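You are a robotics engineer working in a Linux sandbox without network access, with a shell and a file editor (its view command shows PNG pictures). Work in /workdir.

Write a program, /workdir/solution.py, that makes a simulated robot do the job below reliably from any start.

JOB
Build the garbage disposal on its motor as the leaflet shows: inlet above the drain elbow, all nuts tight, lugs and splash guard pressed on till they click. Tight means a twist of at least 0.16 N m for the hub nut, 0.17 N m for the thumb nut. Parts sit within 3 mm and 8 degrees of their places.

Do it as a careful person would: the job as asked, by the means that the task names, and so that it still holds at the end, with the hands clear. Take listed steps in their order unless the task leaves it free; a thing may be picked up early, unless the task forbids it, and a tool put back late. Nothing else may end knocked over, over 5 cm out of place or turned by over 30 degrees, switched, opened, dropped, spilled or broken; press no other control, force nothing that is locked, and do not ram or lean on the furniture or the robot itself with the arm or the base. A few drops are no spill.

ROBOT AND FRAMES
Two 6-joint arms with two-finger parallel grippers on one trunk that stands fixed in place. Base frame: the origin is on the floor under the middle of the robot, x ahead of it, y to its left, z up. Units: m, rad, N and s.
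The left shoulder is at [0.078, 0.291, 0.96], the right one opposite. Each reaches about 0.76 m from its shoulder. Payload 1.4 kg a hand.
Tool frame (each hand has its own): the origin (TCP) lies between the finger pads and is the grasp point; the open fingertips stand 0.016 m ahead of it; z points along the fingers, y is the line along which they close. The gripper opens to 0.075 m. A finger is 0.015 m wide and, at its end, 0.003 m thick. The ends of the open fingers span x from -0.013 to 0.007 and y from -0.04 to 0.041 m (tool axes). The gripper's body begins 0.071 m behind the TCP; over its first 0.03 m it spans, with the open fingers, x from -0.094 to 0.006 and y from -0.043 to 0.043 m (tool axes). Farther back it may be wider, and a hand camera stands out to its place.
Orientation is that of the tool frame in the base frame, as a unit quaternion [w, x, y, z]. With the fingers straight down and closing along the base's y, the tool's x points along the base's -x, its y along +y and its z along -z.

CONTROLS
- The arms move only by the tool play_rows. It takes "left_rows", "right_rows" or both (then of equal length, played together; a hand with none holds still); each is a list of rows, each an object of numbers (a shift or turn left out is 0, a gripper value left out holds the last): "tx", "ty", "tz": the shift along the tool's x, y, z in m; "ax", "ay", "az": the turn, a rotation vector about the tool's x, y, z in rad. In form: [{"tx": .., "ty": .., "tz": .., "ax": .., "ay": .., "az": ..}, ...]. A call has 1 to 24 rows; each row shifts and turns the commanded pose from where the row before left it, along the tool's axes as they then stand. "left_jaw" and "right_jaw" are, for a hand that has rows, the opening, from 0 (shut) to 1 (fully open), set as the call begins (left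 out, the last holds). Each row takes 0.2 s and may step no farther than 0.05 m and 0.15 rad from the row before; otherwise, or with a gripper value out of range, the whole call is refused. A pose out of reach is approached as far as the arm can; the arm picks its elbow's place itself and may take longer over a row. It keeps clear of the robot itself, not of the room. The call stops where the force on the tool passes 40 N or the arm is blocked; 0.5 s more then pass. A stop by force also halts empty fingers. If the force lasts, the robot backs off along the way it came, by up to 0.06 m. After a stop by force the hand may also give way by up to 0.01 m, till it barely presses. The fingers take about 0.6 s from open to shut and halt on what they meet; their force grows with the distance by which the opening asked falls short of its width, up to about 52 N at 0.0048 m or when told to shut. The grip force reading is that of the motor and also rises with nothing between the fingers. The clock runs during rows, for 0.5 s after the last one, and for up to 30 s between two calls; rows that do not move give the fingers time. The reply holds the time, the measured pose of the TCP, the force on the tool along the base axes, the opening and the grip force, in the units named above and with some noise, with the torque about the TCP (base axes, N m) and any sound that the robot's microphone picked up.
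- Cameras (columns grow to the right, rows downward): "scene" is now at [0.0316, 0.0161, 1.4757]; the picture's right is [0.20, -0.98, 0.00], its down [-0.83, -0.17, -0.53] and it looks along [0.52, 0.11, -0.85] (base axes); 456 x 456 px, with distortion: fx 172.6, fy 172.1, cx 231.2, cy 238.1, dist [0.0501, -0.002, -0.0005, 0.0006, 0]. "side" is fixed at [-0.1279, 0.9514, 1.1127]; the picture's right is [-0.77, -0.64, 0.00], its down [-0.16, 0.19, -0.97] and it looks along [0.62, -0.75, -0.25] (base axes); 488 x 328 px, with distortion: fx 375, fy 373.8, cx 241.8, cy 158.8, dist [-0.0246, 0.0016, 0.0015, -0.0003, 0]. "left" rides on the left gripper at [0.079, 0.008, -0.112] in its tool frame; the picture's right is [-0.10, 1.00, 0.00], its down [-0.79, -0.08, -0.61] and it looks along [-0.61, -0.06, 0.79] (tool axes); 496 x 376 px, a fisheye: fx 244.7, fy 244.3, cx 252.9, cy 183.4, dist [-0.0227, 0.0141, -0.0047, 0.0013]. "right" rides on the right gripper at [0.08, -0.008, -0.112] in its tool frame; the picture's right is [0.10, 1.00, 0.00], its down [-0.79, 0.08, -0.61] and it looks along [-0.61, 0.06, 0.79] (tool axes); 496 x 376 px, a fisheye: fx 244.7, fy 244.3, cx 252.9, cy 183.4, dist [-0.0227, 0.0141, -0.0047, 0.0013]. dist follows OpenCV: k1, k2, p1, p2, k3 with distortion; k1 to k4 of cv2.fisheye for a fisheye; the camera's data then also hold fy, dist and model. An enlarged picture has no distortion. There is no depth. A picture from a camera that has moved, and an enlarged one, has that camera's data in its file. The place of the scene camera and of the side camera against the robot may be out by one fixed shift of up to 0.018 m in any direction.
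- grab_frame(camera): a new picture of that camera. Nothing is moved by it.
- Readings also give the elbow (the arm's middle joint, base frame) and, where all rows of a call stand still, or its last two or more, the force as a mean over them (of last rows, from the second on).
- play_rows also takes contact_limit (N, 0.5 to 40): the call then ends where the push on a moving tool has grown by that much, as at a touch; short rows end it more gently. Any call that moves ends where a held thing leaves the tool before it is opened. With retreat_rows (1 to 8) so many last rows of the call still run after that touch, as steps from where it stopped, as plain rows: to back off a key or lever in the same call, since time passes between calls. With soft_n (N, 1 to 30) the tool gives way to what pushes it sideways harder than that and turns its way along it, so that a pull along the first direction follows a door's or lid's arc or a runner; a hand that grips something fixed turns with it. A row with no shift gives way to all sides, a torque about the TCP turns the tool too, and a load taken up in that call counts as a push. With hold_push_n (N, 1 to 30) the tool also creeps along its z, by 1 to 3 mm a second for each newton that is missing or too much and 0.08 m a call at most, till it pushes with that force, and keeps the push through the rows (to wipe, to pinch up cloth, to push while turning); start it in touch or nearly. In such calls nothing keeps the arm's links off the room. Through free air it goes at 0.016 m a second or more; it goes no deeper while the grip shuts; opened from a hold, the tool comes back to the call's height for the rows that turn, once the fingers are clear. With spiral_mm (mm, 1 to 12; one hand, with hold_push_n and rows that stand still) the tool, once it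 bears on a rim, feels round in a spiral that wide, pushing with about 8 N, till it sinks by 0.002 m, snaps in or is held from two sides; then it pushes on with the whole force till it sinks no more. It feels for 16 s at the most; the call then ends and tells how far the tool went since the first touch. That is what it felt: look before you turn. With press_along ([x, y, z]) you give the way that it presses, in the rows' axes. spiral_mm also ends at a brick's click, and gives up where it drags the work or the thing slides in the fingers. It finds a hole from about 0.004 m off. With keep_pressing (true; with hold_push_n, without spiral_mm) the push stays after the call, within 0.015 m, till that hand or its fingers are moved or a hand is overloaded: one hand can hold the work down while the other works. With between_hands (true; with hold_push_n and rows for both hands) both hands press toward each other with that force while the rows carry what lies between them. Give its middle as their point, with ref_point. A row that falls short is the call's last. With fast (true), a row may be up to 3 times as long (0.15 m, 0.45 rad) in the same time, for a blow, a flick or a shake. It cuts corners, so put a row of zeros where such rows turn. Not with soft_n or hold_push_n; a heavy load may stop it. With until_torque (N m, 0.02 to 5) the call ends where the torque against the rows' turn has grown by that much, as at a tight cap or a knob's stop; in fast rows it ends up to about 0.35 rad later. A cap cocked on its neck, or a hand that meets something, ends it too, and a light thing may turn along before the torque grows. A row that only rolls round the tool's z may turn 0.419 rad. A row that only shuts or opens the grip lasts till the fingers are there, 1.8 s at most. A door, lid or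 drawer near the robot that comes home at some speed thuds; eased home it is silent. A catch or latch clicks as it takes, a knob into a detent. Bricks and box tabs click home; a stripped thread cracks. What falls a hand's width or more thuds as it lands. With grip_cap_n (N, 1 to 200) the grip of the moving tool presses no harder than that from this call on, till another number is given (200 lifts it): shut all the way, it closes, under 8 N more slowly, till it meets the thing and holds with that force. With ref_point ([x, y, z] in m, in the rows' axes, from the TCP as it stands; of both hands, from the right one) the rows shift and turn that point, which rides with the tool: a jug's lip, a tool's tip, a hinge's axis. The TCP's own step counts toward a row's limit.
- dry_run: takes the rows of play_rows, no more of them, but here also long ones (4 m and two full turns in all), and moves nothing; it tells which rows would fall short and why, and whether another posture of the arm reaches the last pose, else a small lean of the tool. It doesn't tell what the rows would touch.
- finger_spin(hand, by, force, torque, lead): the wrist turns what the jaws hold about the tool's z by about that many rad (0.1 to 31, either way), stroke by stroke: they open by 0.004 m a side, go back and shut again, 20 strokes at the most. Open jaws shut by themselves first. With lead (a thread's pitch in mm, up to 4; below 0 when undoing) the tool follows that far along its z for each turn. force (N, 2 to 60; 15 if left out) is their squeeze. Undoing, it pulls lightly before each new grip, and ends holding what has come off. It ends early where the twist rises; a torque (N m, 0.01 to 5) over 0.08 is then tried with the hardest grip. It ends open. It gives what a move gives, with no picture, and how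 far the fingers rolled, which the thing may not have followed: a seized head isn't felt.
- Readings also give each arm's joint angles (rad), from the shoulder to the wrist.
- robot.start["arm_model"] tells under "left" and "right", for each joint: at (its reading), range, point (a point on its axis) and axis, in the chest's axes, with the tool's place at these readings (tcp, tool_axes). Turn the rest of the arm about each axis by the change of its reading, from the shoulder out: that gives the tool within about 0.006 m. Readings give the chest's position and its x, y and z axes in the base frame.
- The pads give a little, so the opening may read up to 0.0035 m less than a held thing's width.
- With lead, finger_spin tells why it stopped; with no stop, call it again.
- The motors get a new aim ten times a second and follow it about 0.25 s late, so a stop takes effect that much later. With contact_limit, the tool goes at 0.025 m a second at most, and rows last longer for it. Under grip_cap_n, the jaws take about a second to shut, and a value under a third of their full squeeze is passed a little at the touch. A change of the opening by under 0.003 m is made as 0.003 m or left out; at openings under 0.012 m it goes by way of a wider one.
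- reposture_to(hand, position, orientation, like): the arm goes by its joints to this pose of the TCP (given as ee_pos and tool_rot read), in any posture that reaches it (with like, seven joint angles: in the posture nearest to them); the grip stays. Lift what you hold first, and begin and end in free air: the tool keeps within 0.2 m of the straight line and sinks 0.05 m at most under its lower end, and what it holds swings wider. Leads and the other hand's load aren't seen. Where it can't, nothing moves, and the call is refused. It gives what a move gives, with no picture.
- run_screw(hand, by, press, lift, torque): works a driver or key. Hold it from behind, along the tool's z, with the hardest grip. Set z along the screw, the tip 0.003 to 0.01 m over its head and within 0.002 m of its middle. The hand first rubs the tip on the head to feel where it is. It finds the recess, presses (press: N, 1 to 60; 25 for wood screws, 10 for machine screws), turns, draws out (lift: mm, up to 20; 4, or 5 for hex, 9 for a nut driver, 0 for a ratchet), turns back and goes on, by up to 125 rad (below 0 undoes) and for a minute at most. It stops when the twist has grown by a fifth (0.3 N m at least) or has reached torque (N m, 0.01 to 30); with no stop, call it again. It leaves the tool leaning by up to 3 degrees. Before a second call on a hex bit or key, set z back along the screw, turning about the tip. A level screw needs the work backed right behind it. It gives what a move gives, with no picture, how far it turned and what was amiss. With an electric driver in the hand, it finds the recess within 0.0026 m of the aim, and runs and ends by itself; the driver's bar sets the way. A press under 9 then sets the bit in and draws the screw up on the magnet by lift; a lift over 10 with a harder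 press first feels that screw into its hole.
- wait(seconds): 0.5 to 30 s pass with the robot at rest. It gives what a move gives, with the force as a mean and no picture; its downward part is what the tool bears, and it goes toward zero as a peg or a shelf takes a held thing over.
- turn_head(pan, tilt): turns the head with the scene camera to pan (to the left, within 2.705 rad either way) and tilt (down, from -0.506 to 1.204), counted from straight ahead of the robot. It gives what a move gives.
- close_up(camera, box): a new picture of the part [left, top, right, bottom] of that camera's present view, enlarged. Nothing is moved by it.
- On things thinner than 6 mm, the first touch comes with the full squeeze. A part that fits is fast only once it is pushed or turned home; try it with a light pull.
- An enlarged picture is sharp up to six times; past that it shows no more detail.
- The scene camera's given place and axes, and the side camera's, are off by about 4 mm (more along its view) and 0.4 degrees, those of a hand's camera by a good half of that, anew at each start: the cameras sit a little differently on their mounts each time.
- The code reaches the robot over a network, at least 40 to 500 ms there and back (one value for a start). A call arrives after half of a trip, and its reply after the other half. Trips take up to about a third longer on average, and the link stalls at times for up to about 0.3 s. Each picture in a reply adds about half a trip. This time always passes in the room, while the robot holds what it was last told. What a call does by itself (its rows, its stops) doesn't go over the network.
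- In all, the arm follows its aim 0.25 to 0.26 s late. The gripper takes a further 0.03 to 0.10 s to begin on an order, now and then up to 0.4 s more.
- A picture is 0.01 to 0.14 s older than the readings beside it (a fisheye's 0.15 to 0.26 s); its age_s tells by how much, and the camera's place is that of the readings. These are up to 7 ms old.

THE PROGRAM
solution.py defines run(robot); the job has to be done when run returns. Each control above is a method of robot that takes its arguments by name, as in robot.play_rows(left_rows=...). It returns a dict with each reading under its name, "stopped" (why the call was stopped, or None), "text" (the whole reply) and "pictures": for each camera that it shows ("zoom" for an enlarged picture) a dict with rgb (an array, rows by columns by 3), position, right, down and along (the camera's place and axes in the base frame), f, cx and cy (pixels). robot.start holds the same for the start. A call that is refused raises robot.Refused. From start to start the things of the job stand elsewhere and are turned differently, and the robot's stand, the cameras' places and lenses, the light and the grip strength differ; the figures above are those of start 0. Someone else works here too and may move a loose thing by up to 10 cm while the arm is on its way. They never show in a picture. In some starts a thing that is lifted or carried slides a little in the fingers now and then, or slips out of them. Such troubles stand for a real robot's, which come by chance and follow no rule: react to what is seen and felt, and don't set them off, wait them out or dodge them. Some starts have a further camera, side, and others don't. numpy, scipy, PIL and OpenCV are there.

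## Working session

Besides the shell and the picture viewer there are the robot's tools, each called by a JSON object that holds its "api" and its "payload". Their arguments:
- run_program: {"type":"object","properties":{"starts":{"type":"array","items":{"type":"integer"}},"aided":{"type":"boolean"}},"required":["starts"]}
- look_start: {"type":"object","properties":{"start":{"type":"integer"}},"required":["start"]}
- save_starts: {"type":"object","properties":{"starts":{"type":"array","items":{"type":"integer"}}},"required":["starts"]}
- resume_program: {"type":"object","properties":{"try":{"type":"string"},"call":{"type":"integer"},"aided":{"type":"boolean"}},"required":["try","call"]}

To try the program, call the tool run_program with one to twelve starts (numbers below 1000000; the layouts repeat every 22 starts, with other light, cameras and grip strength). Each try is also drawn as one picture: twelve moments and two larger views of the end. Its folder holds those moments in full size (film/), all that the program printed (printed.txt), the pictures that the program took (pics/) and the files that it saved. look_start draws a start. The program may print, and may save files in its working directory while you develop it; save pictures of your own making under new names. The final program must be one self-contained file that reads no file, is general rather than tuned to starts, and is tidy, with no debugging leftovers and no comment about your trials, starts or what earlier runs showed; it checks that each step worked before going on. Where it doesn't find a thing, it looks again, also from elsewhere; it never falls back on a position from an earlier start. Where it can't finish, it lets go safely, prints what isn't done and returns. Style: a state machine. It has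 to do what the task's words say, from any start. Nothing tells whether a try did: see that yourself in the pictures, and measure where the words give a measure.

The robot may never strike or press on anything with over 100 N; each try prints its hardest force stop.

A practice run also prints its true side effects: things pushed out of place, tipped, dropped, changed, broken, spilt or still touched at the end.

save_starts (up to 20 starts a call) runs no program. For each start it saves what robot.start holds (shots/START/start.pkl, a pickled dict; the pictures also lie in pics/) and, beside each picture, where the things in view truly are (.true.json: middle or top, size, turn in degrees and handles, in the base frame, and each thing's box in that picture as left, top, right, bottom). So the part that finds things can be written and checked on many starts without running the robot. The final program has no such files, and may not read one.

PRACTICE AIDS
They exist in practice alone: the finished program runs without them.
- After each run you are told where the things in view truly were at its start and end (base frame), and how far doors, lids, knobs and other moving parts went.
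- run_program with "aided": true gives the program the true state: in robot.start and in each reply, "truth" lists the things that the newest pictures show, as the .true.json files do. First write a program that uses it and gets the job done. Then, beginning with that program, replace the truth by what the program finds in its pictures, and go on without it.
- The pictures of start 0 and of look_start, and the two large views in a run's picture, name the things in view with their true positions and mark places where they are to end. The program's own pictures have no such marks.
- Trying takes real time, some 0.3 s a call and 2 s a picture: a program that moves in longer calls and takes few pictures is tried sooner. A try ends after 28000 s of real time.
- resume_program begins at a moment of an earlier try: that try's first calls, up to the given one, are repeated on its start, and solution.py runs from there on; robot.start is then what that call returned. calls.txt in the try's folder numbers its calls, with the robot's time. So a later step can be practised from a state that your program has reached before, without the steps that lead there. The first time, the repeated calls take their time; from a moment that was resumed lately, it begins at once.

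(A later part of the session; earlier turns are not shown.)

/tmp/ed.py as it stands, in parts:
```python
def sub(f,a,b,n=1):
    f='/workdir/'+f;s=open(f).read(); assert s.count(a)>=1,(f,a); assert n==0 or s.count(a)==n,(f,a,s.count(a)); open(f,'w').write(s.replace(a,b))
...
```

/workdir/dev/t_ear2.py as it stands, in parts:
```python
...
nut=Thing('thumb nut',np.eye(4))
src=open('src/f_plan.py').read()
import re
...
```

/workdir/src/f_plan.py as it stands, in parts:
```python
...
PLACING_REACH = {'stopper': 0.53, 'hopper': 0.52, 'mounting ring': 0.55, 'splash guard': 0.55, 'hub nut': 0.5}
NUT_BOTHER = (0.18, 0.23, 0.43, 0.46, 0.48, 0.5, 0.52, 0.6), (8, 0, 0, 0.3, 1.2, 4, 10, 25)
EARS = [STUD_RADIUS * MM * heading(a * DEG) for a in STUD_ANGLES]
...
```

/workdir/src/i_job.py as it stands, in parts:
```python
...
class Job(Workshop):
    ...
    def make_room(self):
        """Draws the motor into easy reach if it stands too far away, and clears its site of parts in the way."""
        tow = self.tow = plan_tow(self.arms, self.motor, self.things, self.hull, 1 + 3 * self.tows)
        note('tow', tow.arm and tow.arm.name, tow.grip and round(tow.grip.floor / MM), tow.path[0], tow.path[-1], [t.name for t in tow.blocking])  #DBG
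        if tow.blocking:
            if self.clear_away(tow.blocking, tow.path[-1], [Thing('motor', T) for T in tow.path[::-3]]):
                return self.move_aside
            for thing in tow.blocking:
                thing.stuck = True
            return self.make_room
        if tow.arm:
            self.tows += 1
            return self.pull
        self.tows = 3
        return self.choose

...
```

```bash
cd /workdir && python3 - <<'E'
exec(open('/tmp/ed.py').read())
sub('src/f_plan.py',"(0.18, 0.23, 0.43, 0.46, 0.48, 0.5, 0.52, 0.6)","(0.18, 0.23, 0.425, 0.455, 0.475, 0.495, 0.515, 0.6)")
sub('src/i_job.py',"1 + 3 * self.tows","1 + 2 * self.tows")
E
cat src/a_geom.py src/c_vision.py
```

```text
"""Builds the garbage disposal on its motor, in the order of the leaflet."""
import contextlib
import copy
import functools
import itertools

import cv2
import numpy as np
from scipy.spatial.transform import Rotation

cv2.setNumThreads(1)
MM = 0.001
DEG = np.pi / 180
UP = np.array([0.0, 0.0, 1.0])
FINGERS_DOWN = np.diag([-1.0, 1.0, -1.0])
TABLE_Z = 0.74


# ---------------------------------------------------------------- poses

def rot(axis, angle):
    c, s = np.cos(angle), np.sin(angle)
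    i, j = (axis + 1) % 3, (axis + 2) % 3
    R = np.eye(3)
    R[i, i], R[i, j], R[j, i], R[j, j] = c, -s, s, c
    return R


def rot_exp(v):
    return cv2.Rodrigues(np.asarray(v, float))[0]


def rot_log(R):
    return Rotation.from_matrix(R).as_rotvec()


def pose(p=(0, 0, 0), R=None):
    T = np.eye(4)
    T[:3, 3] = p
    if R is not None:
        T[:3, :3] = R
    return T


def flat(x, y, z=TABLE_Z, yaw=0.0):
    return pose((x, y, z), rot(2, yaw))


def inv(T):
    return pose(-T[:3, :3].T @ T[:3, 3], T[:3, :3].T)


def apply(T, X):
    return np.asarray(X, float) @ T[:3, :3].T + T[:3, 3]


def nudge(T, d):
    """T shifted by d[:3] and turned about its own origin by d[3:], both in the outer axes."""
    return pose(T[:3, 3] + d[:3], rot_exp(d[3:]) @ T[:3, :3])


def apart(A, B):
    """The nudge that takes B to A."""
    return np.r_[A[:3, 3] - B[:3, 3], rot_log(A[:3, :3] @ B[:3, :3].T)]


def shifted(T, d):
    return pose(T[:3, 3] + d, T[:3, :3])


def raised(T, height):
    return shifted(T, height * UP)


def blend(A, B, share):
    return nudge(A, share * apart(B, A))


def level(T, z=None):
    """T set upright, at the height z if one is given."""
    return flat(T[0, 3], T[1, 3], T[2, 3] if z is None else z, yaw_of(T))


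def yaw_of(T):
    return np.arctan2(T[1, 0] - T[0, 1], T[0, 0] + T[1, 1])


def lean_of(T):
    return np.arccos(np.clip(T[2, 2], -1, 1))


def wrap(a, period=2 * np.pi):
    return (a + period / 2) % period - period / 2


def heading(a):
    return np.array([np.cos(a), np.sin(a), 0.0])


def bearing(v):
    return np.arctan2(v[1], v[0])


def skew(v):
    return np.array([[0, -v[2], v[1]], [v[2], 0, -v[0]], [-v[1], v[0], 0]])


def norm(v, axis=-1):
    return np.linalg.norm(v, axis=axis)


def spread(shift, turn):
    """Covariance of a nudge, from its deviations in mm and degrees (one number or three each)."""
    return np.diag(np.r_[np.broadcast_to(shift, 3) * MM, np.broadcast_to(turn, 3) * DEG] ** 2)


def carried(cov, source, target):
    """The covariance of a nudge about the point source, as one about the point target."""
    A = np.eye(6)
    A[:3, 3:] = -skew(target - source)
    return A @ cov @ A.T


# ---------------------------------------------------------------- meshes

class Mesh:
    """A solid made of sheets of quads. A sheet is a grid [ring, corner, xyz] in mm, closed round the rings."""

    def __init__(self, *sheets):
        quads, ends, normals = [], [], []
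        for G in sheets:
            G = G * MM
            H = np.roll(G, -1, axis=1)
            Q = np.stack([G[:-1], H[:-1], H[1:], G[1:]], axis=2)
            N = np.cross(Q[:, :, 2] - Q[:, :, 0], Q[:, :, 3] - Q[:, :, 1])
            N /= norm(N)[..., None] + 1e-18
            quads.append(np.concatenate([Q, N[:, :, None]], axis=2).reshape(-1, 5, 3))
            closed = np.allclose(G[0], G[-1])
            below = np.concatenate([N[-1:] if closed else -N[:1], N])
            above = np.concatenate([N, -N[-1:]])
            rings = slice(0, len(G) - closed)
            ends += [np.stack([G, H], axis=2)[rings], np.stack([G[:-1], G[1:]], axis=2)]
            normals += [np.stack([below, above], axis=2)[rings], np.stack([np.roll(N, 1, axis=1), N], axis=2)]
        quads = np.concatenate(quads)
        self.quads, self.quad_normals = quads[:, :4], quads[:, 4]
        self.ends = np.concatenate([e.reshape(-1, 2, 3) for e in ends])
        self.normals = np.concatenate([n.reshape(-1, 2, 3) for n in normals])
        self.crease = (self.normals[:, 0] * self.normals[:, 1]).sum(1) < np.cos(28 * DEG)
        corners = self.quads.reshape(-1, 3)
        self.middle = np.array([0, 0, (corners[:, 2].min() + corners[:, 2].max()) / 2])
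        self.radius = norm(corners - self.middle).max()


def joined(solids):
    """One mesh from (mesh, pose) pairs."""
    whole = copy.copy(solids[0][0])
    for name in ('quads', 'ends'):
        setattr(whole, name, np.concatenate([apply(T, getattr(m, name)) for m, T in solids]))
    for name in ('quad_normals', 'normals'):
        setattr(whole, name, np.concatenate([getattr(m, name) @ T[:3, :3].T for m, T in solids]))
    whole.crease = np.concatenate([m.crease for m, T in solids])
    return whole


def lathe(profile, n=48, at=(0, 0, 0), shape=1.0, phase=0.0):
    """A sheet turned about z from (radius, height) points that run up the outside."""
    r, z = np.array(profile, float).T
    a = phase + np.arange(n) * 2 * np.pi / n
    r = r[:, None] * (shape * np.ones(n))
    return np.stack([r * np.cos(a), r * np.sin(a), z[:, None] * np.ones(n)], axis=2) + at


def block(x0, x1, y0, y1, z0, z1):
    ring = np.array([[x1, y0], [x1, y1], [x0, y1], [x0, y0]], float)
    mid = np.tile(ring.mean(0), (4, 1))
    return np.stack([np.c_[xy, np.full(4, z)] for xy, z in ((mid, z0), (ring, z0), (ring, z1), (mid, z1))])


def turned(sheet, degrees, axis=2):
    return sheet @ rot(axis, degrees * DEG).T


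def tube(path, radius, n=16):
    """A pipe along (x, z) points in the plane y = 0."""
    path = np.array(path, float)
    t = np.gradient(path, axis=0)
    t /= norm(t)[:, None]
    a = np.arange(n) * 2 * np.pi / n
    c, s = radius * np.cos(a), radius * np.sin(a)
    G = np.stack([path[:, :1] + t[:, 1:] * c, np.tile(s, (len(path), 1)), path[:, 1:] - t[:, :1] * c], axis=2)
    return np.concatenate([G, np.tile(G[-1].mean(0), (1, n, 1))])


# ---------------------------------------------------------------- pictures

class View:
    """An undistorted picture and the pose T of its camera (x right, y down, z along)."""

    def __init__(self, rgb, T, f, cx, cy):
        self.rgb, self.T, self.f, self.c = rgb, T, f, np.array([cx, cy], float)
        self.log = np.log(rgb.astype(np.float32) + 14)
        self.cache = {}

    def project(self, X):
        P = apply(inv(self.T), X)
        return self.f * P[..., :2] / np.maximum(P[..., 2:], 1e-3) + self.c

    def rays(self, uv):
        d = (np.asarray(uv, float) - self.c) / self.f
        return np.concatenate([d, np.ones(d.shape[:-1] + (1,))], axis=-1) @ self.T[:3, :3].T

    def on_plane(self, uv, z):
        d = self.rays(uv)
        return self.T[:3, 3] + d * ((z - self.T[2, 3]) / d[..., 2:])

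    def scale_at(self, X):
        """Pixels to the metre at a point."""
        return self.f / max(apply(inv(self.T), X)[2], 0.02)

    def inside(self, uv, margin=3):
        h, w = self.rgb.shape[:2]
        return (uv >= margin).all(-1) & (uv[..., 0] < w - margin) & (uv[..., 1] < h - margin)

    def smooth(self, blur):
        """The blurred log picture, and the grain of its edge response at each pixel."""
        if blur not in self.cache:
            img = cv2.GaussianBlur(self.log, (0, 0), blur)
            step = max(1, int(round(blur)))
            response = sharp_steps(img[::3, ::step])
            level = img.mean(2)
            bins = np.clip((level - 2.6) / 0.3, 0, 9)
            sampled = bins[::3, ::step][:, 4:-4].astype(int)
            centres = [b for b in range(10) if (sampled == b).sum() > 150]
            grain = [np.percentile(response[sampled == b], 40) for b in centres]
            grain = np.interp(bins, np.array(centres) + 0.5, grain).astype(np.float32)
            self.cache[blur] = img, np.maximum(grain, 0.002)
        return self.cache[blur]


def camera_pose(picture):
    axes = np.array([picture['right'], picture['down'], picture['along']], float).T
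    u, _, v = np.linalg.svd(axes)
    return pose(picture['position'], u @ v)


def lens_pixels(picture, P):
    """Pixels of points given in the camera's frame, through the lens of a whole picture."""
    r = np.hypot(P[..., 0], P[..., 1]) + 1e-9
    k = picture.get('dist', np.zeros(5))
    if picture.get('model') == 'fisheye':
        t = np.arctan2(r, P[..., 2])
        g = t * (1 + k[0] * t ** 2 + k[1] * t ** 4 + k[2] * t ** 6 + k[3] * t ** 8) / r
        a, b = P[..., 0] * g, P[..., 1] * g
    else:
        z = np.maximum(P[..., 2], 1e-3)
        x, y = P[..., 0] / z, P[..., 1] / z
        s = np.minimum(x * x + y * y, 6)
        g = 1 + k[0] * s + k[1] * s * s
        a = x * g + 2 * k[2] * x * y + k[3] * (s + 2 * x * x)
        b = y * g + 2 * k[3] * x * y + k[2] * (s + 2 * y * y)
    return np.stack([picture['f'] * a + picture['cx'], picture.get('fy', picture['f']) * b + picture['cy']], -1)


def box_round(picture, P, radius):
    """The square of a whole picture that holds a ball at P in the camera's frame."""
    across = np.cross(P, [0, 1, 0]) / np.hypot(P[0], P[2])
    down = np.cross(P, across) / norm(P)
    uv = lens_pixels(picture, P + radius * np.array([across, -across, down, -down]))
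    size = np.array(picture['rgb'].shape[1::-1])
    half = np.clip(np.ptp(uv, axis=0).max() / 2, size.max() / 12, size.min() / 2)
    middle = np.clip((uv.max(0) + uv.min(0)) / 2, half, size - half)
    return [float(x) for x in (*(middle - half), *(middle + half))]


def straightened(picture, f=300.0, size=(560, 440)):
    """The pinhole picture, with its focal length and middle, of a whole picture with a lens."""
    c = (np.array(size) - 1) / 2
    P = np.dstack([(np.dstack(np.meshgrid(*map(np.arange, size))) - c) / f, np.ones(size[::-1])])
    at = lens_pixels(picture, P).astype(np.float32)
    return cv2.remap(picture['rgb'], at, None, cv2.INTER_CUBIC, borderMode=cv2.BORDER_REPLICATE), f, c[0], c[1]


def sharp_steps(lines):
    """Strength of sharp steps along lines [line, place, colour]; soft shadow edges give none."""
    g = lines[:, 2:] - lines[:, :-2]
    ridge = g[:, 3:-3] - 0.5 * (g[:, :-6] + g[:, 6:])
    agree = np.where(ridge * g[:, 3:-3] > 0, np.minimum(np.abs(ridge), np.abs(g[:, 3:-3])), 0)
    return np.sqrt((agree ** 2).mean(2))


# ---------------------------------------------------------------- fitting meshes to pictures

def hidden(view, X, solids):
    """Which points lie behind a face of one of the (mesh, pose) pairs."""
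    eye = view.T[:3, 3]
    uv = view.project(X).astype(np.float32)
    result = np.zeros(len(X), bool)
    for mesh, T in solids:
        local_eye = apply(inv(T), eye)
        front = ((local_eye - mesh.quads[:, 0]) * mesh.quad_normals).sum(1) > 0
        Q, N = mesh.quads[front], mesh.quad_normals[front]
        corners = view.project(apply(T, Q)).astype(np.float32)
        lo, hi = corners.min(1), corners.max(1)
        i, j = np.nonzero((uv[:, :1] >= lo[:, 0]) & (uv[:, :1] <= hi[:, 0])
                          & (uv[:, 1:] >= lo[:, 1]) & (uv[:, 1:] <= hi[:, 1]))
        side = np.roll(corners, -1, axis=1)[j] - corners[j]
        to = uv[i, None] - corners[j]
        within = (side[..., 0] * to[..., 1] - side[..., 1] * to[..., 0] <= 1e-4).all(1)
        depth = ((Q[j, 0] - apply(inv(T), X[i])) * N[j]).sum(1)
        result[i[within & (depth > 0.12 * MM)]] = True
    return result


def outline(view, mesh, T, others=(), count=500):
    """Points on the mesh's visible edges (its own frame), their directions, and where they lie on which edge."""
    eye = apply(inv(T), view.T[:3, 3])
    facing = ((eye - mesh.ends[:, :1]) * mesh.normals).sum(2) > 0
    edges = np.flatnonzero((facing[:, 0] != facing[:, 1]) | (mesh.crease & facing.any(1)))
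    uv = view.project(apply(T, mesh.ends[edges]))
    length = norm(uv[:, 1] - uv[:, 0]) * view.inside(uv.mean(1), -60)
    total = np.cumsum(length)
    at = np.arange(0.5, total[-1], max(total[-1] / (1.6 * count), 2.0))
    k = np.searchsorted(total, at)
    part = 1 - (total[k] - at) / length[k]
    ends = mesh.ends[edges[k]]
    along = ends[:, 1] - ends[:, 0]
    X = ends[:, 0] + part[:, None] * along
    world = apply(T, X)
    keep = view.inside(view.project(world)) & ~hidden(view, world, [(mesh, T), *others])
    return X[keep], (along / norm(along)[:, None])[keep], edges[k][keep], part[keep]


def edge_normals(view, T, X, along):
    uv = view.project(apply(T, X))
    t = view.project(apply(T, X + 1e-4 * along)) - uv
    t /= norm(t)[:, None] + 1e-12
    return uv, np.c_[-t[:, 1], t[:, 0]]


def edge_jacobian(view, T, X, normal):
    """How far, in pixels along its normal, each point moves under a nudge of T."""
    world = apply(T, X)
    P = apply(inv(view.T), world)
    g = np.c_[normal, -(normal * P[:, :2]).sum(1) / P[:, 2]] * (view.f / P[:, 2:])
    g = g @ view.T[:3, :3].T
    return np.c_[g, np.cross(world - T[:3, 3], g)]


def edge_evidence(view, uv, normal, reach, blur):
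    """For each point, how surely (0 to 1) a sharp edge crosses its normal at each step, and exactly where."""
    img, grain = view.smooth(blur)
    step = max(1.0, blur)
    n = int(np.ceil(reach / step))
    t = np.arange(-n - 5, n + 6) * step
    tangent = np.c_[normal[:, 1], -normal[:, 0]]
    lines = 0
    for s in (-2 * step, 0, 2 * step):
        at = ((uv + s * tangent)[:, None] + t[:, None] * normal[:, None]).astype(np.float32)
        lines = lines + cv2.remap(img, at, None, cv2.INTER_LINEAR, borderMode=cv2.BORDER_REPLICATE) / 3
    s = sharp_steps(lines)
    floor = cv2.remap(grain, uv[:, None].astype(np.float32), None, cv2.INTER_NEAREST,
                      borderMode=cv2.BORDER_REPLICATE) * 3.5 + 0.008
    left, mid, right = s[:, :-2], s[:, 1:-1], s[:, 2:]
    peak = (mid > left) & (mid >= right)
    offset = np.where(peak, 0.5 * (left - right) / np.minimum(left - 2 * mid + right, -1e-9), 0)
    ratio = (mid / floor) ** 3
    return peak * ratio / (1 + ratio), t[5:-5] + offset * step


def match(evidence, place, shift, width):
    """Each point's likely edge offset near its shift, and the trust in it."""
    w = evidence * np.exp(-0.5 * ((place - shift[:, None]) / width) ** 2)
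    total = w.sum(1)
    return (w * place).sum(1) / (total + 1e-9), total / (total + 0.15)


def edge_map(view, shrink):
    """Sharp edges of the shrunken picture, one layer for each of eight directions."""
    key = ('map', shrink)
    if key not in view.cache:
        img = cv2.GaussianBlur(view.log, (0, 0), 1.1)
        img = img - 0.9 * cv2.GaussianBlur(img, (0, 0), 3.0)
        gx, gy = (cv2.Sobel(img, cv2.CV_32F, *d, scale=0.25) for d in ((1, 0), (0, 1)))
        xx, yy, xy = (cv2.blur((g * h).mean(2), (3, 3)) for g, h in ((gx, gx), (gy, gy), (gx, gy)))
        power = np.hypot(xx - yy, 2 * xy)
        strength = power / (power + (3.0 * view.smooth(1.0)[1] + 0.008) ** 2)
        angle = 0.5 * np.arctan2(2 * xy, xx - yy)
        size = (view.rgb.shape[1] // shrink, view.rgb.shape[0] // shrink)
        layers = []
        for k in range(8):
            layer = (strength * np.cos(angle - k * np.pi / 8) ** 12).astype(np.float32)
            layer = cv2.dilate(layer, np.ones((shrink | 1, shrink | 1), np.uint8))
            layer = cv2.resize(layer[:size[1] * shrink, :size[0] * shrink], size, interpolation=cv2.INTER_AREA)
            layers.append(layer - 0.7 * cv2.blur(layer, (13, 13)))
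        view.cache[key] = np.array(layers)
    return view.cache[key]


def sweep(view, mesh, T, others, reach, shrink, best=2):
    """Slides the mesh's outline over the picture; gives the best (score, pixel shift) pairs."""
    X, along = outline(view, mesh, T, others, 160)[:2]
    if len(X) < 20:
        return []
    uv, normal = edge_normals(view, T, X, along)
    n = int(np.ceil(reach / shrink)) + 1
    layers = np.pad(edge_map(view, shrink), ((0, 0), (n, n + 1), (n, n + 1)))
    windows = np.lib.stride_tricks.sliding_window_view(layers, (2 * n + 1, 2 * n + 1), axis=(1, 2))
    k = np.round(np.arctan2(normal[:, 1], normal[:, 0]) * 8 / np.pi).astype(int) % 8
    u, v = ((uv + 0.5) // shrink).astype(int).T
    score = windows[k, v, u].mean(0)
    peaks = np.argwhere(score >= cv2.dilate(score, np.ones((5, 5), np.uint8)))
    peaks = peaks[np.argsort(-score[tuple(peaks.T)])[:best]]
    return [(score[tuple(p)], (p[::-1] - n) * float(shrink)) for p in peaks]


class Fit:
    """A mesh's pose T, its covariance, and the share of its outline that the picture bears out."""

    def __init__(self, T, cov, score, points):
        self.T, self.cov, self.score, self.points = T, cov, score, points


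def refine(view, mesh, T, prior, cov, others=(), widths=(6, 3, 1.5)):
    """Draws the mesh's edges onto those of the picture, held loosely to a prior pose."""
    stiff = np.linalg.inv(cov)
    for width in widths:
        X, along = outline(view, mesh, T, others, 250 if width > 2 else 500)[:2]
        if len(X) < 20:
            return Fit(T, cov, 0.0, 0)
        uv, normal = edge_normals(view, T, X, along)
        J = edge_jacobian(view, T, X, normal)
        evidence, place = edge_evidence(view, uv, normal, 3.5 * width, 1.5 if width > 4 else 1.0)
        away = apart(T, prior)
        d = np.zeros(6)
        for w in width * np.array([1, 1, 0.8, 0.8, 0.65, 0.65, 0.55, 0.55]):
            target, trust = match(evidence, place, J @ d, w)
            weight = trust * min(1.0, 60 / len(X)) / (0.5 * w) ** 2
            H = J.T @ (weight[:, None] * J) + stiff
            d = np.linalg.solve(H, J.T @ (weight * target) - stiff @ away)
        T = nudge(T, d)
    near = evidence * np.exp(-0.5 * ((place - (J @ d)[:, None]) / 1.2) ** 2)
    return Fit(T, np.linalg.inv(H), near.max(1).mean(), len(X))


def locate(view, mesh, prior, cov, others=(), yaws=(0.0,), tries=3):
    """Finds a mesh in a picture, within about three deviations of the prior pose."""
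    middle = apply(prior, mesh.middle)
    scale = view.scale_at(middle)
    ray = middle - view.T[:3, 3]
    ray /= norm(ray)
    lever = np.c_[np.eye(3), -skew(middle - prior[:3, 3])]
    P = apply(inv(view.T), middle)
    A = np.c_[np.eye(2), -P[:2] / P[2]] * scale @ view.T[:3, :3].T @ lever
    S = A @ cov @ A.T
    gain = cov @ A.T @ np.linalg.inv(S + np.eye(2))
    reach = min(3 * np.sqrt(np.linalg.eigvalsh(S)[1]) + 4, 260)
    shrink = int(np.clip(max(mesh.radius * scale / 45, reach / 45), 2, 5))
    rest = cov - gain @ A @ cov
    depth = ray @ lever @ rest @ lever.T @ ray
    depth_step = 1.5 * shrink / (mesh.radius * scale) * P[2]
    steps = min(int(2.5 * np.sqrt(depth) / depth_step + 0.3), 3)
    found = []
    for yaw in yaws:
        start = prior @ flat(0, 0, 0, yaw)
        for k in range(-steps, steps + 1):
            push = rest @ lever.T @ ray / (depth + 1e-14) * k * depth_step
            for score, shift in sweep(view, mesh, nudge(start, push), others, reach, shrink):
                cost = 0.002 * shift @ np.linalg.solve(S + 9 * np.eye(2), shift)
                found.append((score - cost, start, push + gain @ shift))
    found.sort(key=lambda c: -c[0])
    best = Fit(prior, cov, 0.0, 0)
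    for score, start, d in found[:tries]:
        if score < 0.6 * found[0][0]:
            break
        fit = refine(view, mesh, nudge(start, d), start, cov, others, (2.0 * shrink, 1.0 * shrink, 1.5))
        if fit.score > best.score:
            best = fit
    return best
```

```bash
cd /workdir && cat src/g_survey.py; echo ------; grep -v '#DBG' -n src/*.py | awk -F: '{s=$0; sub(/^[^:]*:[^:]*:/,"",s); if (length(s)>120) print $1":"$2" "length(s)}'
```

```text
# ---------------------------------------------------------------- finding things

COUNTS = {'motor': 1, 'hopper': 1, 'gasket': 1, 'grind ring': 1, 'mounting ring': 1, 'turntable': 1,
          'splash guard': 1, 'stopper': 1, 'seal': 1, 'lug': 2, 'hub nut': 1, 'thumb nut': 3}


def grid(spacing, lo=(-0.12, -1.1), hi=(0.95, 1.1)):
    x, y = np.meshgrid(np.arange(lo[0], hi[0], spacing), np.arange(lo[1], hi[1], spacing))
    return np.c_[x.ravel(), y.ravel(), np.full(x.size, TABLE_Z)]


def reach_to(X):
    """The level distance of points from the nearer arm's base."""
    return np.min([norm((X - arm_base(side))[..., :2]) for side in SIDES.values()], axis=0)


def colours_at(view, X):
    """Brightness, red over green and green over blue (all as logs) at those of the points that are in view."""
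    uv = view.project(X)
    u, v = np.round(uv[view.inside(uv, 1)]).astype(int).T
    r, g, b = view.smooth(1.0)[0][v, u].T
    return np.c_[g, r - g, g - b]


def table_colour(view, X):
    """The colour of the table: the widest bright and warm stretch among the points."""
    seen = colours_at(view, X)
    warmth = np.exp(seen[:, 0]) * (np.clip(seen[:, 1], -1, 0.25) + np.clip(seen[:, 2], -1, 0.3))
    return np.median(seen[warmth >= np.percentile(warmth, 75)], axis=0)


def like_table(seen, table):
    d = seen - table
    return (d[:, 0] > -1.0) & (np.abs(d[:, 1]) < 0.07) & (np.abs(d[:, 2]) < 0.09)


def table_around(view, thing, table, others):
    """The colour of the table round a thing, or None if it is not the table that shows there."""
    ring = np.array([thing.at + (thing.kind.radius + 0.008) * heading(a) for a in np.arange(0, 6.28, 0.2)])
    ring[:, 2] = TABLE_Z
    around = colours_at(view, ring[~hidden(view, ring, [thing.solid, *others])])
    plain = like_table(around, table)
    return np.median(around[plain], axis=0) if plain.sum() >= max(3, 0.45 * len(around)) else None


def looks_right(view, thing, table, others):
    """Whether a thing has its colour and lies on the table."""
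    mesh = thing.kind.mesh
    tops = apply(thing.T, mesh.quads.mean(1))[mesh.quad_normals @ thing.T[2, :3] > 0.7]
    own = colours_at(view, tops[~hidden(view, tops, [thing.solid, *others])])
    around = table_around(view, thing, table, others)
    if len(own) < 3 or around is None:
        return False
    light, red, yellow = np.median(own, axis=0) - around
    thing.dbg = (light, red, yellow)  #DBG
    warmth = red + yellow
    black = -0.6 < warmth < 0.06 and light < -0.4
    steel = -0.6 < warmth < (0.02 if thing.name == 'grind ring' else -0.04) and light > -0.42
    return {'gasket': red > 0.35, 'seal': warmth < -0.6, 'lug': yellow > 0.1, 'thumb nut': black,
            'splash guard': black}.get(thing.name, steel)


def face(view, thing, T, others, weight=1.0):
    """Adds what a view of the motor or the hopper at T tells of its three like headings, by how well its pipe shows
    in each. Turns the thing to the likeliest one, and gives T turned likewise."""
    steps = [flat(0, 0, 0, k * 120 * DEG) for k in range(3)]
    for k, S in enumerate(T @ step for step in steps):
        X, along = outline(view, PIPES[thing.name], S, [(thing.kind.mesh, S), *others], 2000)[:2]
        if len(X):
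            evidence, place = edge_evidence(view, *edge_normals(view, S, X, along), 5, 1.0)
            gain = ((evidence * np.exp(-0.5 * (place / 2) ** 2)).max(1) - 0.4).sum()
            thing.headings[k] += weight * gain / view.scale_at(thing.at) / MM
    note('face', thing.name, *thing.headings)  #DBG
    k = np.argmax(thing.headings)
    thing.T, thing.headings = thing.T @ steps[k], np.roll(thing.headings, -k)
    return T @ steps[k]


def overhead(views, X, scale=900):
    """One view straight down on the points of the table, from views that were taken from one place."""
    T = pose(views[0].T[:3, 3], np.diag([1.0, -1.0, -1.0]))
    f = scale * (T[2, 3] - TABLE_Z)
    uv = (X - T[:3, 3])[:, :2] * (scale, -scale)
    c = 0.04 * scale - uv.min(0)
    size = tuple(int(n) for n in np.ptp(uv, axis=0) + 0.08 * scale)
    total = np.zeros((size[1], size[0], 4), np.float32)
    for view in views:
        ramps = [np.minimum(np.arange(n), np.arange(n)[::-1]).clip(0, 30) / 30 for n in view.rgb.shape[:2]]
        weight = np.outer(*ramps)[..., None].astype(np.float32) ** 2
        intrinsics = [np.array([[k, 0, m[0]], [0, k, m[1]], [0, 0, 1]]) for k, m in ((f, c), (view.f, view.c))]
        warp = intrinsics[0] @ T[:3, :3].T @ view.T[:3, :3] @ np.linalg.inv(intrinsics[1])
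        total += cv2.warpPerspective(np.dstack([view.rgb * weight, weight]), warp, size)
    return View(np.round(total[..., :3] / (total[..., 3:] + 1e-6)).astype(np.uint8), T, f, *c)


def likely_poses(view, kind, cells, half, others, count):
    """The poses on the table, within half of one of the cells' poses, at which a kind's outline fits best."""
    found = []
    for T in cells:
        middle = apply(T, kind.mesh.middle)
        scale = view.scale_at(middle)
        near = [(m, S) for m, S in others if norm(view.project(S[:3, 3]) - view.project(middle)) < 0.3 * scale]
        shrink = int(np.clip(kind.radius * scale / 16, 2, 4))
        for score, shift in sweep(view, kind.mesh, T, near if half < 0.04 else (), half * scale, shrink, 3):
            found.append((score, shifted(T, view.on_plane(view.project(middle) + shift, middle[2]) - middle)))
    best = []
    for score, T in sorted(found, key=lambda c: -c[0]):
        if len(best) < count and all(norm(T[:3, 3] - S[:3, 3]) > 0.015 + 0.2 * kind.radius for S in best):
            best.append(T)
    return best


def all_yaws(kind):
    return np.arange(0, kind.period - 1e-6, 12 * DEG) if kind.period else np.zeros(1)


def grounded(view, kind, T):
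    """The pose on the table at which a thing shows at the same place in the view as at T."""
    middle = view.on_plane(view.project(apply(T, kind.mesh.middle)), TABLE_Z + kind.mesh.middle[2])
    return flat(*middle[:2], TABLE_Z, yaw_of(T))


def overlap(a, b):
    """Whether two things on the table would stand in each other's way."""
    if b.name == 'leaflet':
        x, y, _ = apply(inv(b.T), a.at)
        return abs(y) < 0.21 and -a.kind.foot < x < 0.2
    return norm((a.at - b.at)[:2]) < a.kind.foot + b.kind.foot - 0.004


def search(view, names, region, known, table, hiding=(), half=0.06):
    """Finds things of the names (one name for each thing) in a view, near the region's points of the table."""
    cells = [flat(*(2 * half * c)) for c in np.unique(np.round(region[:, :2] / (2 * half)), axis=0)]
    found = []
    for group in (set(PIPES), set(COUNTS) - set(PIPES)):
        others = [t.solid for t in known + found] + list(hiding)
        rivals = []
        for name in sorted(group & set(names)):
            kind = KINDS[name]
            big = kind.radius > 0.03
            least = 0.66 if 'nut' in name else 0.56
            starts = [T @ flat(0, 0, 0, a * DEG) for T in cells for a in ((0, 45, 90, 135) if name == 'lug' else (0,))]
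            things = [Thing(name, T) for T in likely_poses(view, kind, starts, half + 0.006, others, 12 if big else 60)]
            likely = (t for t in things if not any(overlap(t, u) for u in known + found)
                      and (name in PIPES or looks_right(view, t, table, others)))
            for thing in itertools.islice(likely, names.count(name) + (2 if big else 4)):
                cov = spread((10, 10, 5) if big else (3, 3, 0.5), (0.2, 0.2, 7))
                fit = locate(view, kind.mesh, thing.T, cov, others, all_yaws(kind), 5 if name in PIPES else 3)
                thing.T = fit.T
                if name in PIPES and fit.score > 0.4:
                    T = face(view, thing, fit.T, others, 0.5)
                    fit = refine(view, kind.mesh, T, T, cov, others, (3, 2, 1.5))
                thing.T = grounded(view, kind, fit.T)
                whole = len(outline(view, kind.mesh, fit.T)[0])
                ok = looks_right(view, thing, table, others)  #DBG
                note('   cand', name, thing.T, fit.score, fit.points, whole, ok, *getattr(thing, 'dbg', ()))  #DBG
                if fit.score > least and fit.points > 0.55 * whole and looks_right(view, thing, table, others):
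                    rivals.append((fit.score, thing))
        for score, thing in sorted(rivals, key=lambda c: -c[0]):
            wanted = names.count(thing.name) > sum(t.name == thing.name for t in found)
            if wanted and not any(overlap(thing, t) for t in found):
                found.append(thing)
    return found


class Head:
    """The scene camera."""

    def __init__(self, robot):
        self.robot, self.lens = robot, robot.start['pictures']['scene']
        self.T = camera_pose(self.lens)
        self.table = self.bare = None

    def wide_view(self):
        picture = self.robot.grab_frame(camera='scene')['pictures']['scene']
        rgb, f, cx, cy = straightened(picture, 1.3 * picture['f'], (700, 640))
        return View(rgb, self.T, f, cx, cy)

    def enlarged(self, box):
        picture = self.robot.close_up(camera='scene', box=[float(x) for x in box])['pictures']['zoom']
        return View(picture['rgb'], self.T, picture['f'], picture['cx'], picture['cy'])

    def close_view(self, centre, radius):
        return self.enlarged(box_round(self.lens, apply(inv(self.T), centre), radius))

    def find_table(self, view):
        """Learns the table's colour, and gives the points of it that show in a wide view."""
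        X = grid(0.015)
        X = X[(reach_to(X) < 0.82) & view.inside(view.project(X), 2)]
        self.table = table_colour(view, X[(X[:, 0] > 0.25) & (reach_to(X) < 0.65)])
        seen = colours_at(view, X)
        X = X[like_table(seen, self.table) & (seen[:, 0] > self.table[0] - 0.7)]
        crowd = (norm(X[:, None, :2] - X[:, :2]) < 0.035).sum(1)
        return X[crowd >= 13]

    def table_view(self, X):
        """A sharp view from above on the points of the table."""
        size = self.lens['rgb'].shape[1]
        rim = np.concatenate([X + 0.02 * heading(a) for a in np.arange(4) * np.pi / 2])
        uv = np.clip(lens_pixels(self.lens, apply(inv(self.T), rim)), 4, size - 4)
        side, views = 0.45 * self.lens['f'], []
        for row in np.unique((uv[:, 1] - uv[:, 1].min()) // side):
            top = uv[:, 1].min() + row * side
            u = uv[(uv[:, 1] >= top) & (uv[:, 1] < top + side), 0]
            for left in u.min() + side * np.unique((u - u.min()) // side):
                corner = np.minimum((left - 4, top - 4), size - side - 8)
                views.append(self.enlarged([*corner, *(corner + side + 8)]))
        return overhead(views, X)

    def find_leaflet(self, view, hiding):
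        kind = KINDS['leaflet']
        X = grid(0.14, hi=(1.05, 1.1))
        cells = [flat(*p, bearing(p) + a * DEG) for p in X[(norm(X[:, :2]) > 0.5) & (reach_to(X) < 0.9)]
                 for a in range(-42, 43, 7)]
        fits = [locate(view, kind.mesh, T, spread((20, 20, 8), (0.5, 0.5, 6)), hiding, np.array([0, -4, 4]) * DEG)
                for T in likely_poses(view, kind, cells, 0.075, (), 4)]
        face_points = np.array([(0.5 * s, y, 0.866 * s) for s in np.arange(0.01, 0.3, 0.02)
                                for y in np.arange(-0.2, 0.21, 0.02)])
        for fit in sorted(fits, key=lambda f: -f.score):
            X = apply(fit.T, face_points)
            seen = colours_at(view, X[~hidden(view, X, hiding)])[:, 0] - self.table[0]
            note('leaflet', fit.score, fit.points, fit.T, len(seen), np.median(seen), seen.std())  #DBG
            if fit.score > 0.8 and len(seen) > 100 and np.median(seen) > -0.45 and seen.std() > 0.12:
                return [Thing('leaflet', fit.T)]
        return []

    def straighten(self, view, things):
        """Corrects the camera's height and lean so that the big things stand on the table, and measures all anew."""
        eye = self.T[:3, 3]
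        parts = [t for t in things if t.name != 'leaflet']
        H, g = np.diag(np.array([12 * MM, 0.4 * DEG, 0.4 * DEG]) ** -2), np.zeros(3)
        for thing in (t for t in parts if t.kind.radius > 0.03):
            others = [t.solid for t in things if t is not thing]
            fit = refine(view, thing.kind.mesh, thing.T, thing.T, spread(20, (0.5, 0.5, 3)), others, (3, 2, 1.5))
            thing.T = fit.T
            row = np.array([1, (thing.at - eye)[1], -(thing.at - eye)[0]])
            weight = 1 / (fit.cov[2, 2] + (2 * MM) ** 2)
            H, g = H + weight * np.outer(row, row), g + weight * row * (TABLE_Z - thing.at[2])
        rise, roll, pitch = np.linalg.solve(H, g)
        change = nudge(self.T, np.array([0, 0, rise, roll, pitch, 0])) @ inv(self.T)
        note('straighten', rise * 1e3, roll / DEG, pitch / DEG)  #DBG
        self.T, view.T = change @ self.T, change @ view.T
        for thing in things:
            thing.T = grounded(view, thing.kind, change @ thing.T)
        for thing in parts:
            others = [t.solid for t in things if t is not thing]
            fit = refine(view, thing.kind.mesh, thing.T, thing.T, spread((3, 3, 0.2), (0.1, 0.1, 5)), others, (2, 1.5))
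            thing.T = level(fit.T, TABLE_Z)
------
src/b_shapes.py:163 122
src/f_plan.py:14 122
src/i_job.py:18 132
src/i_job.py:330 122
src/i_job.py:383 122
src/i_job.py:424 131
src/i_job.py:524 127
```

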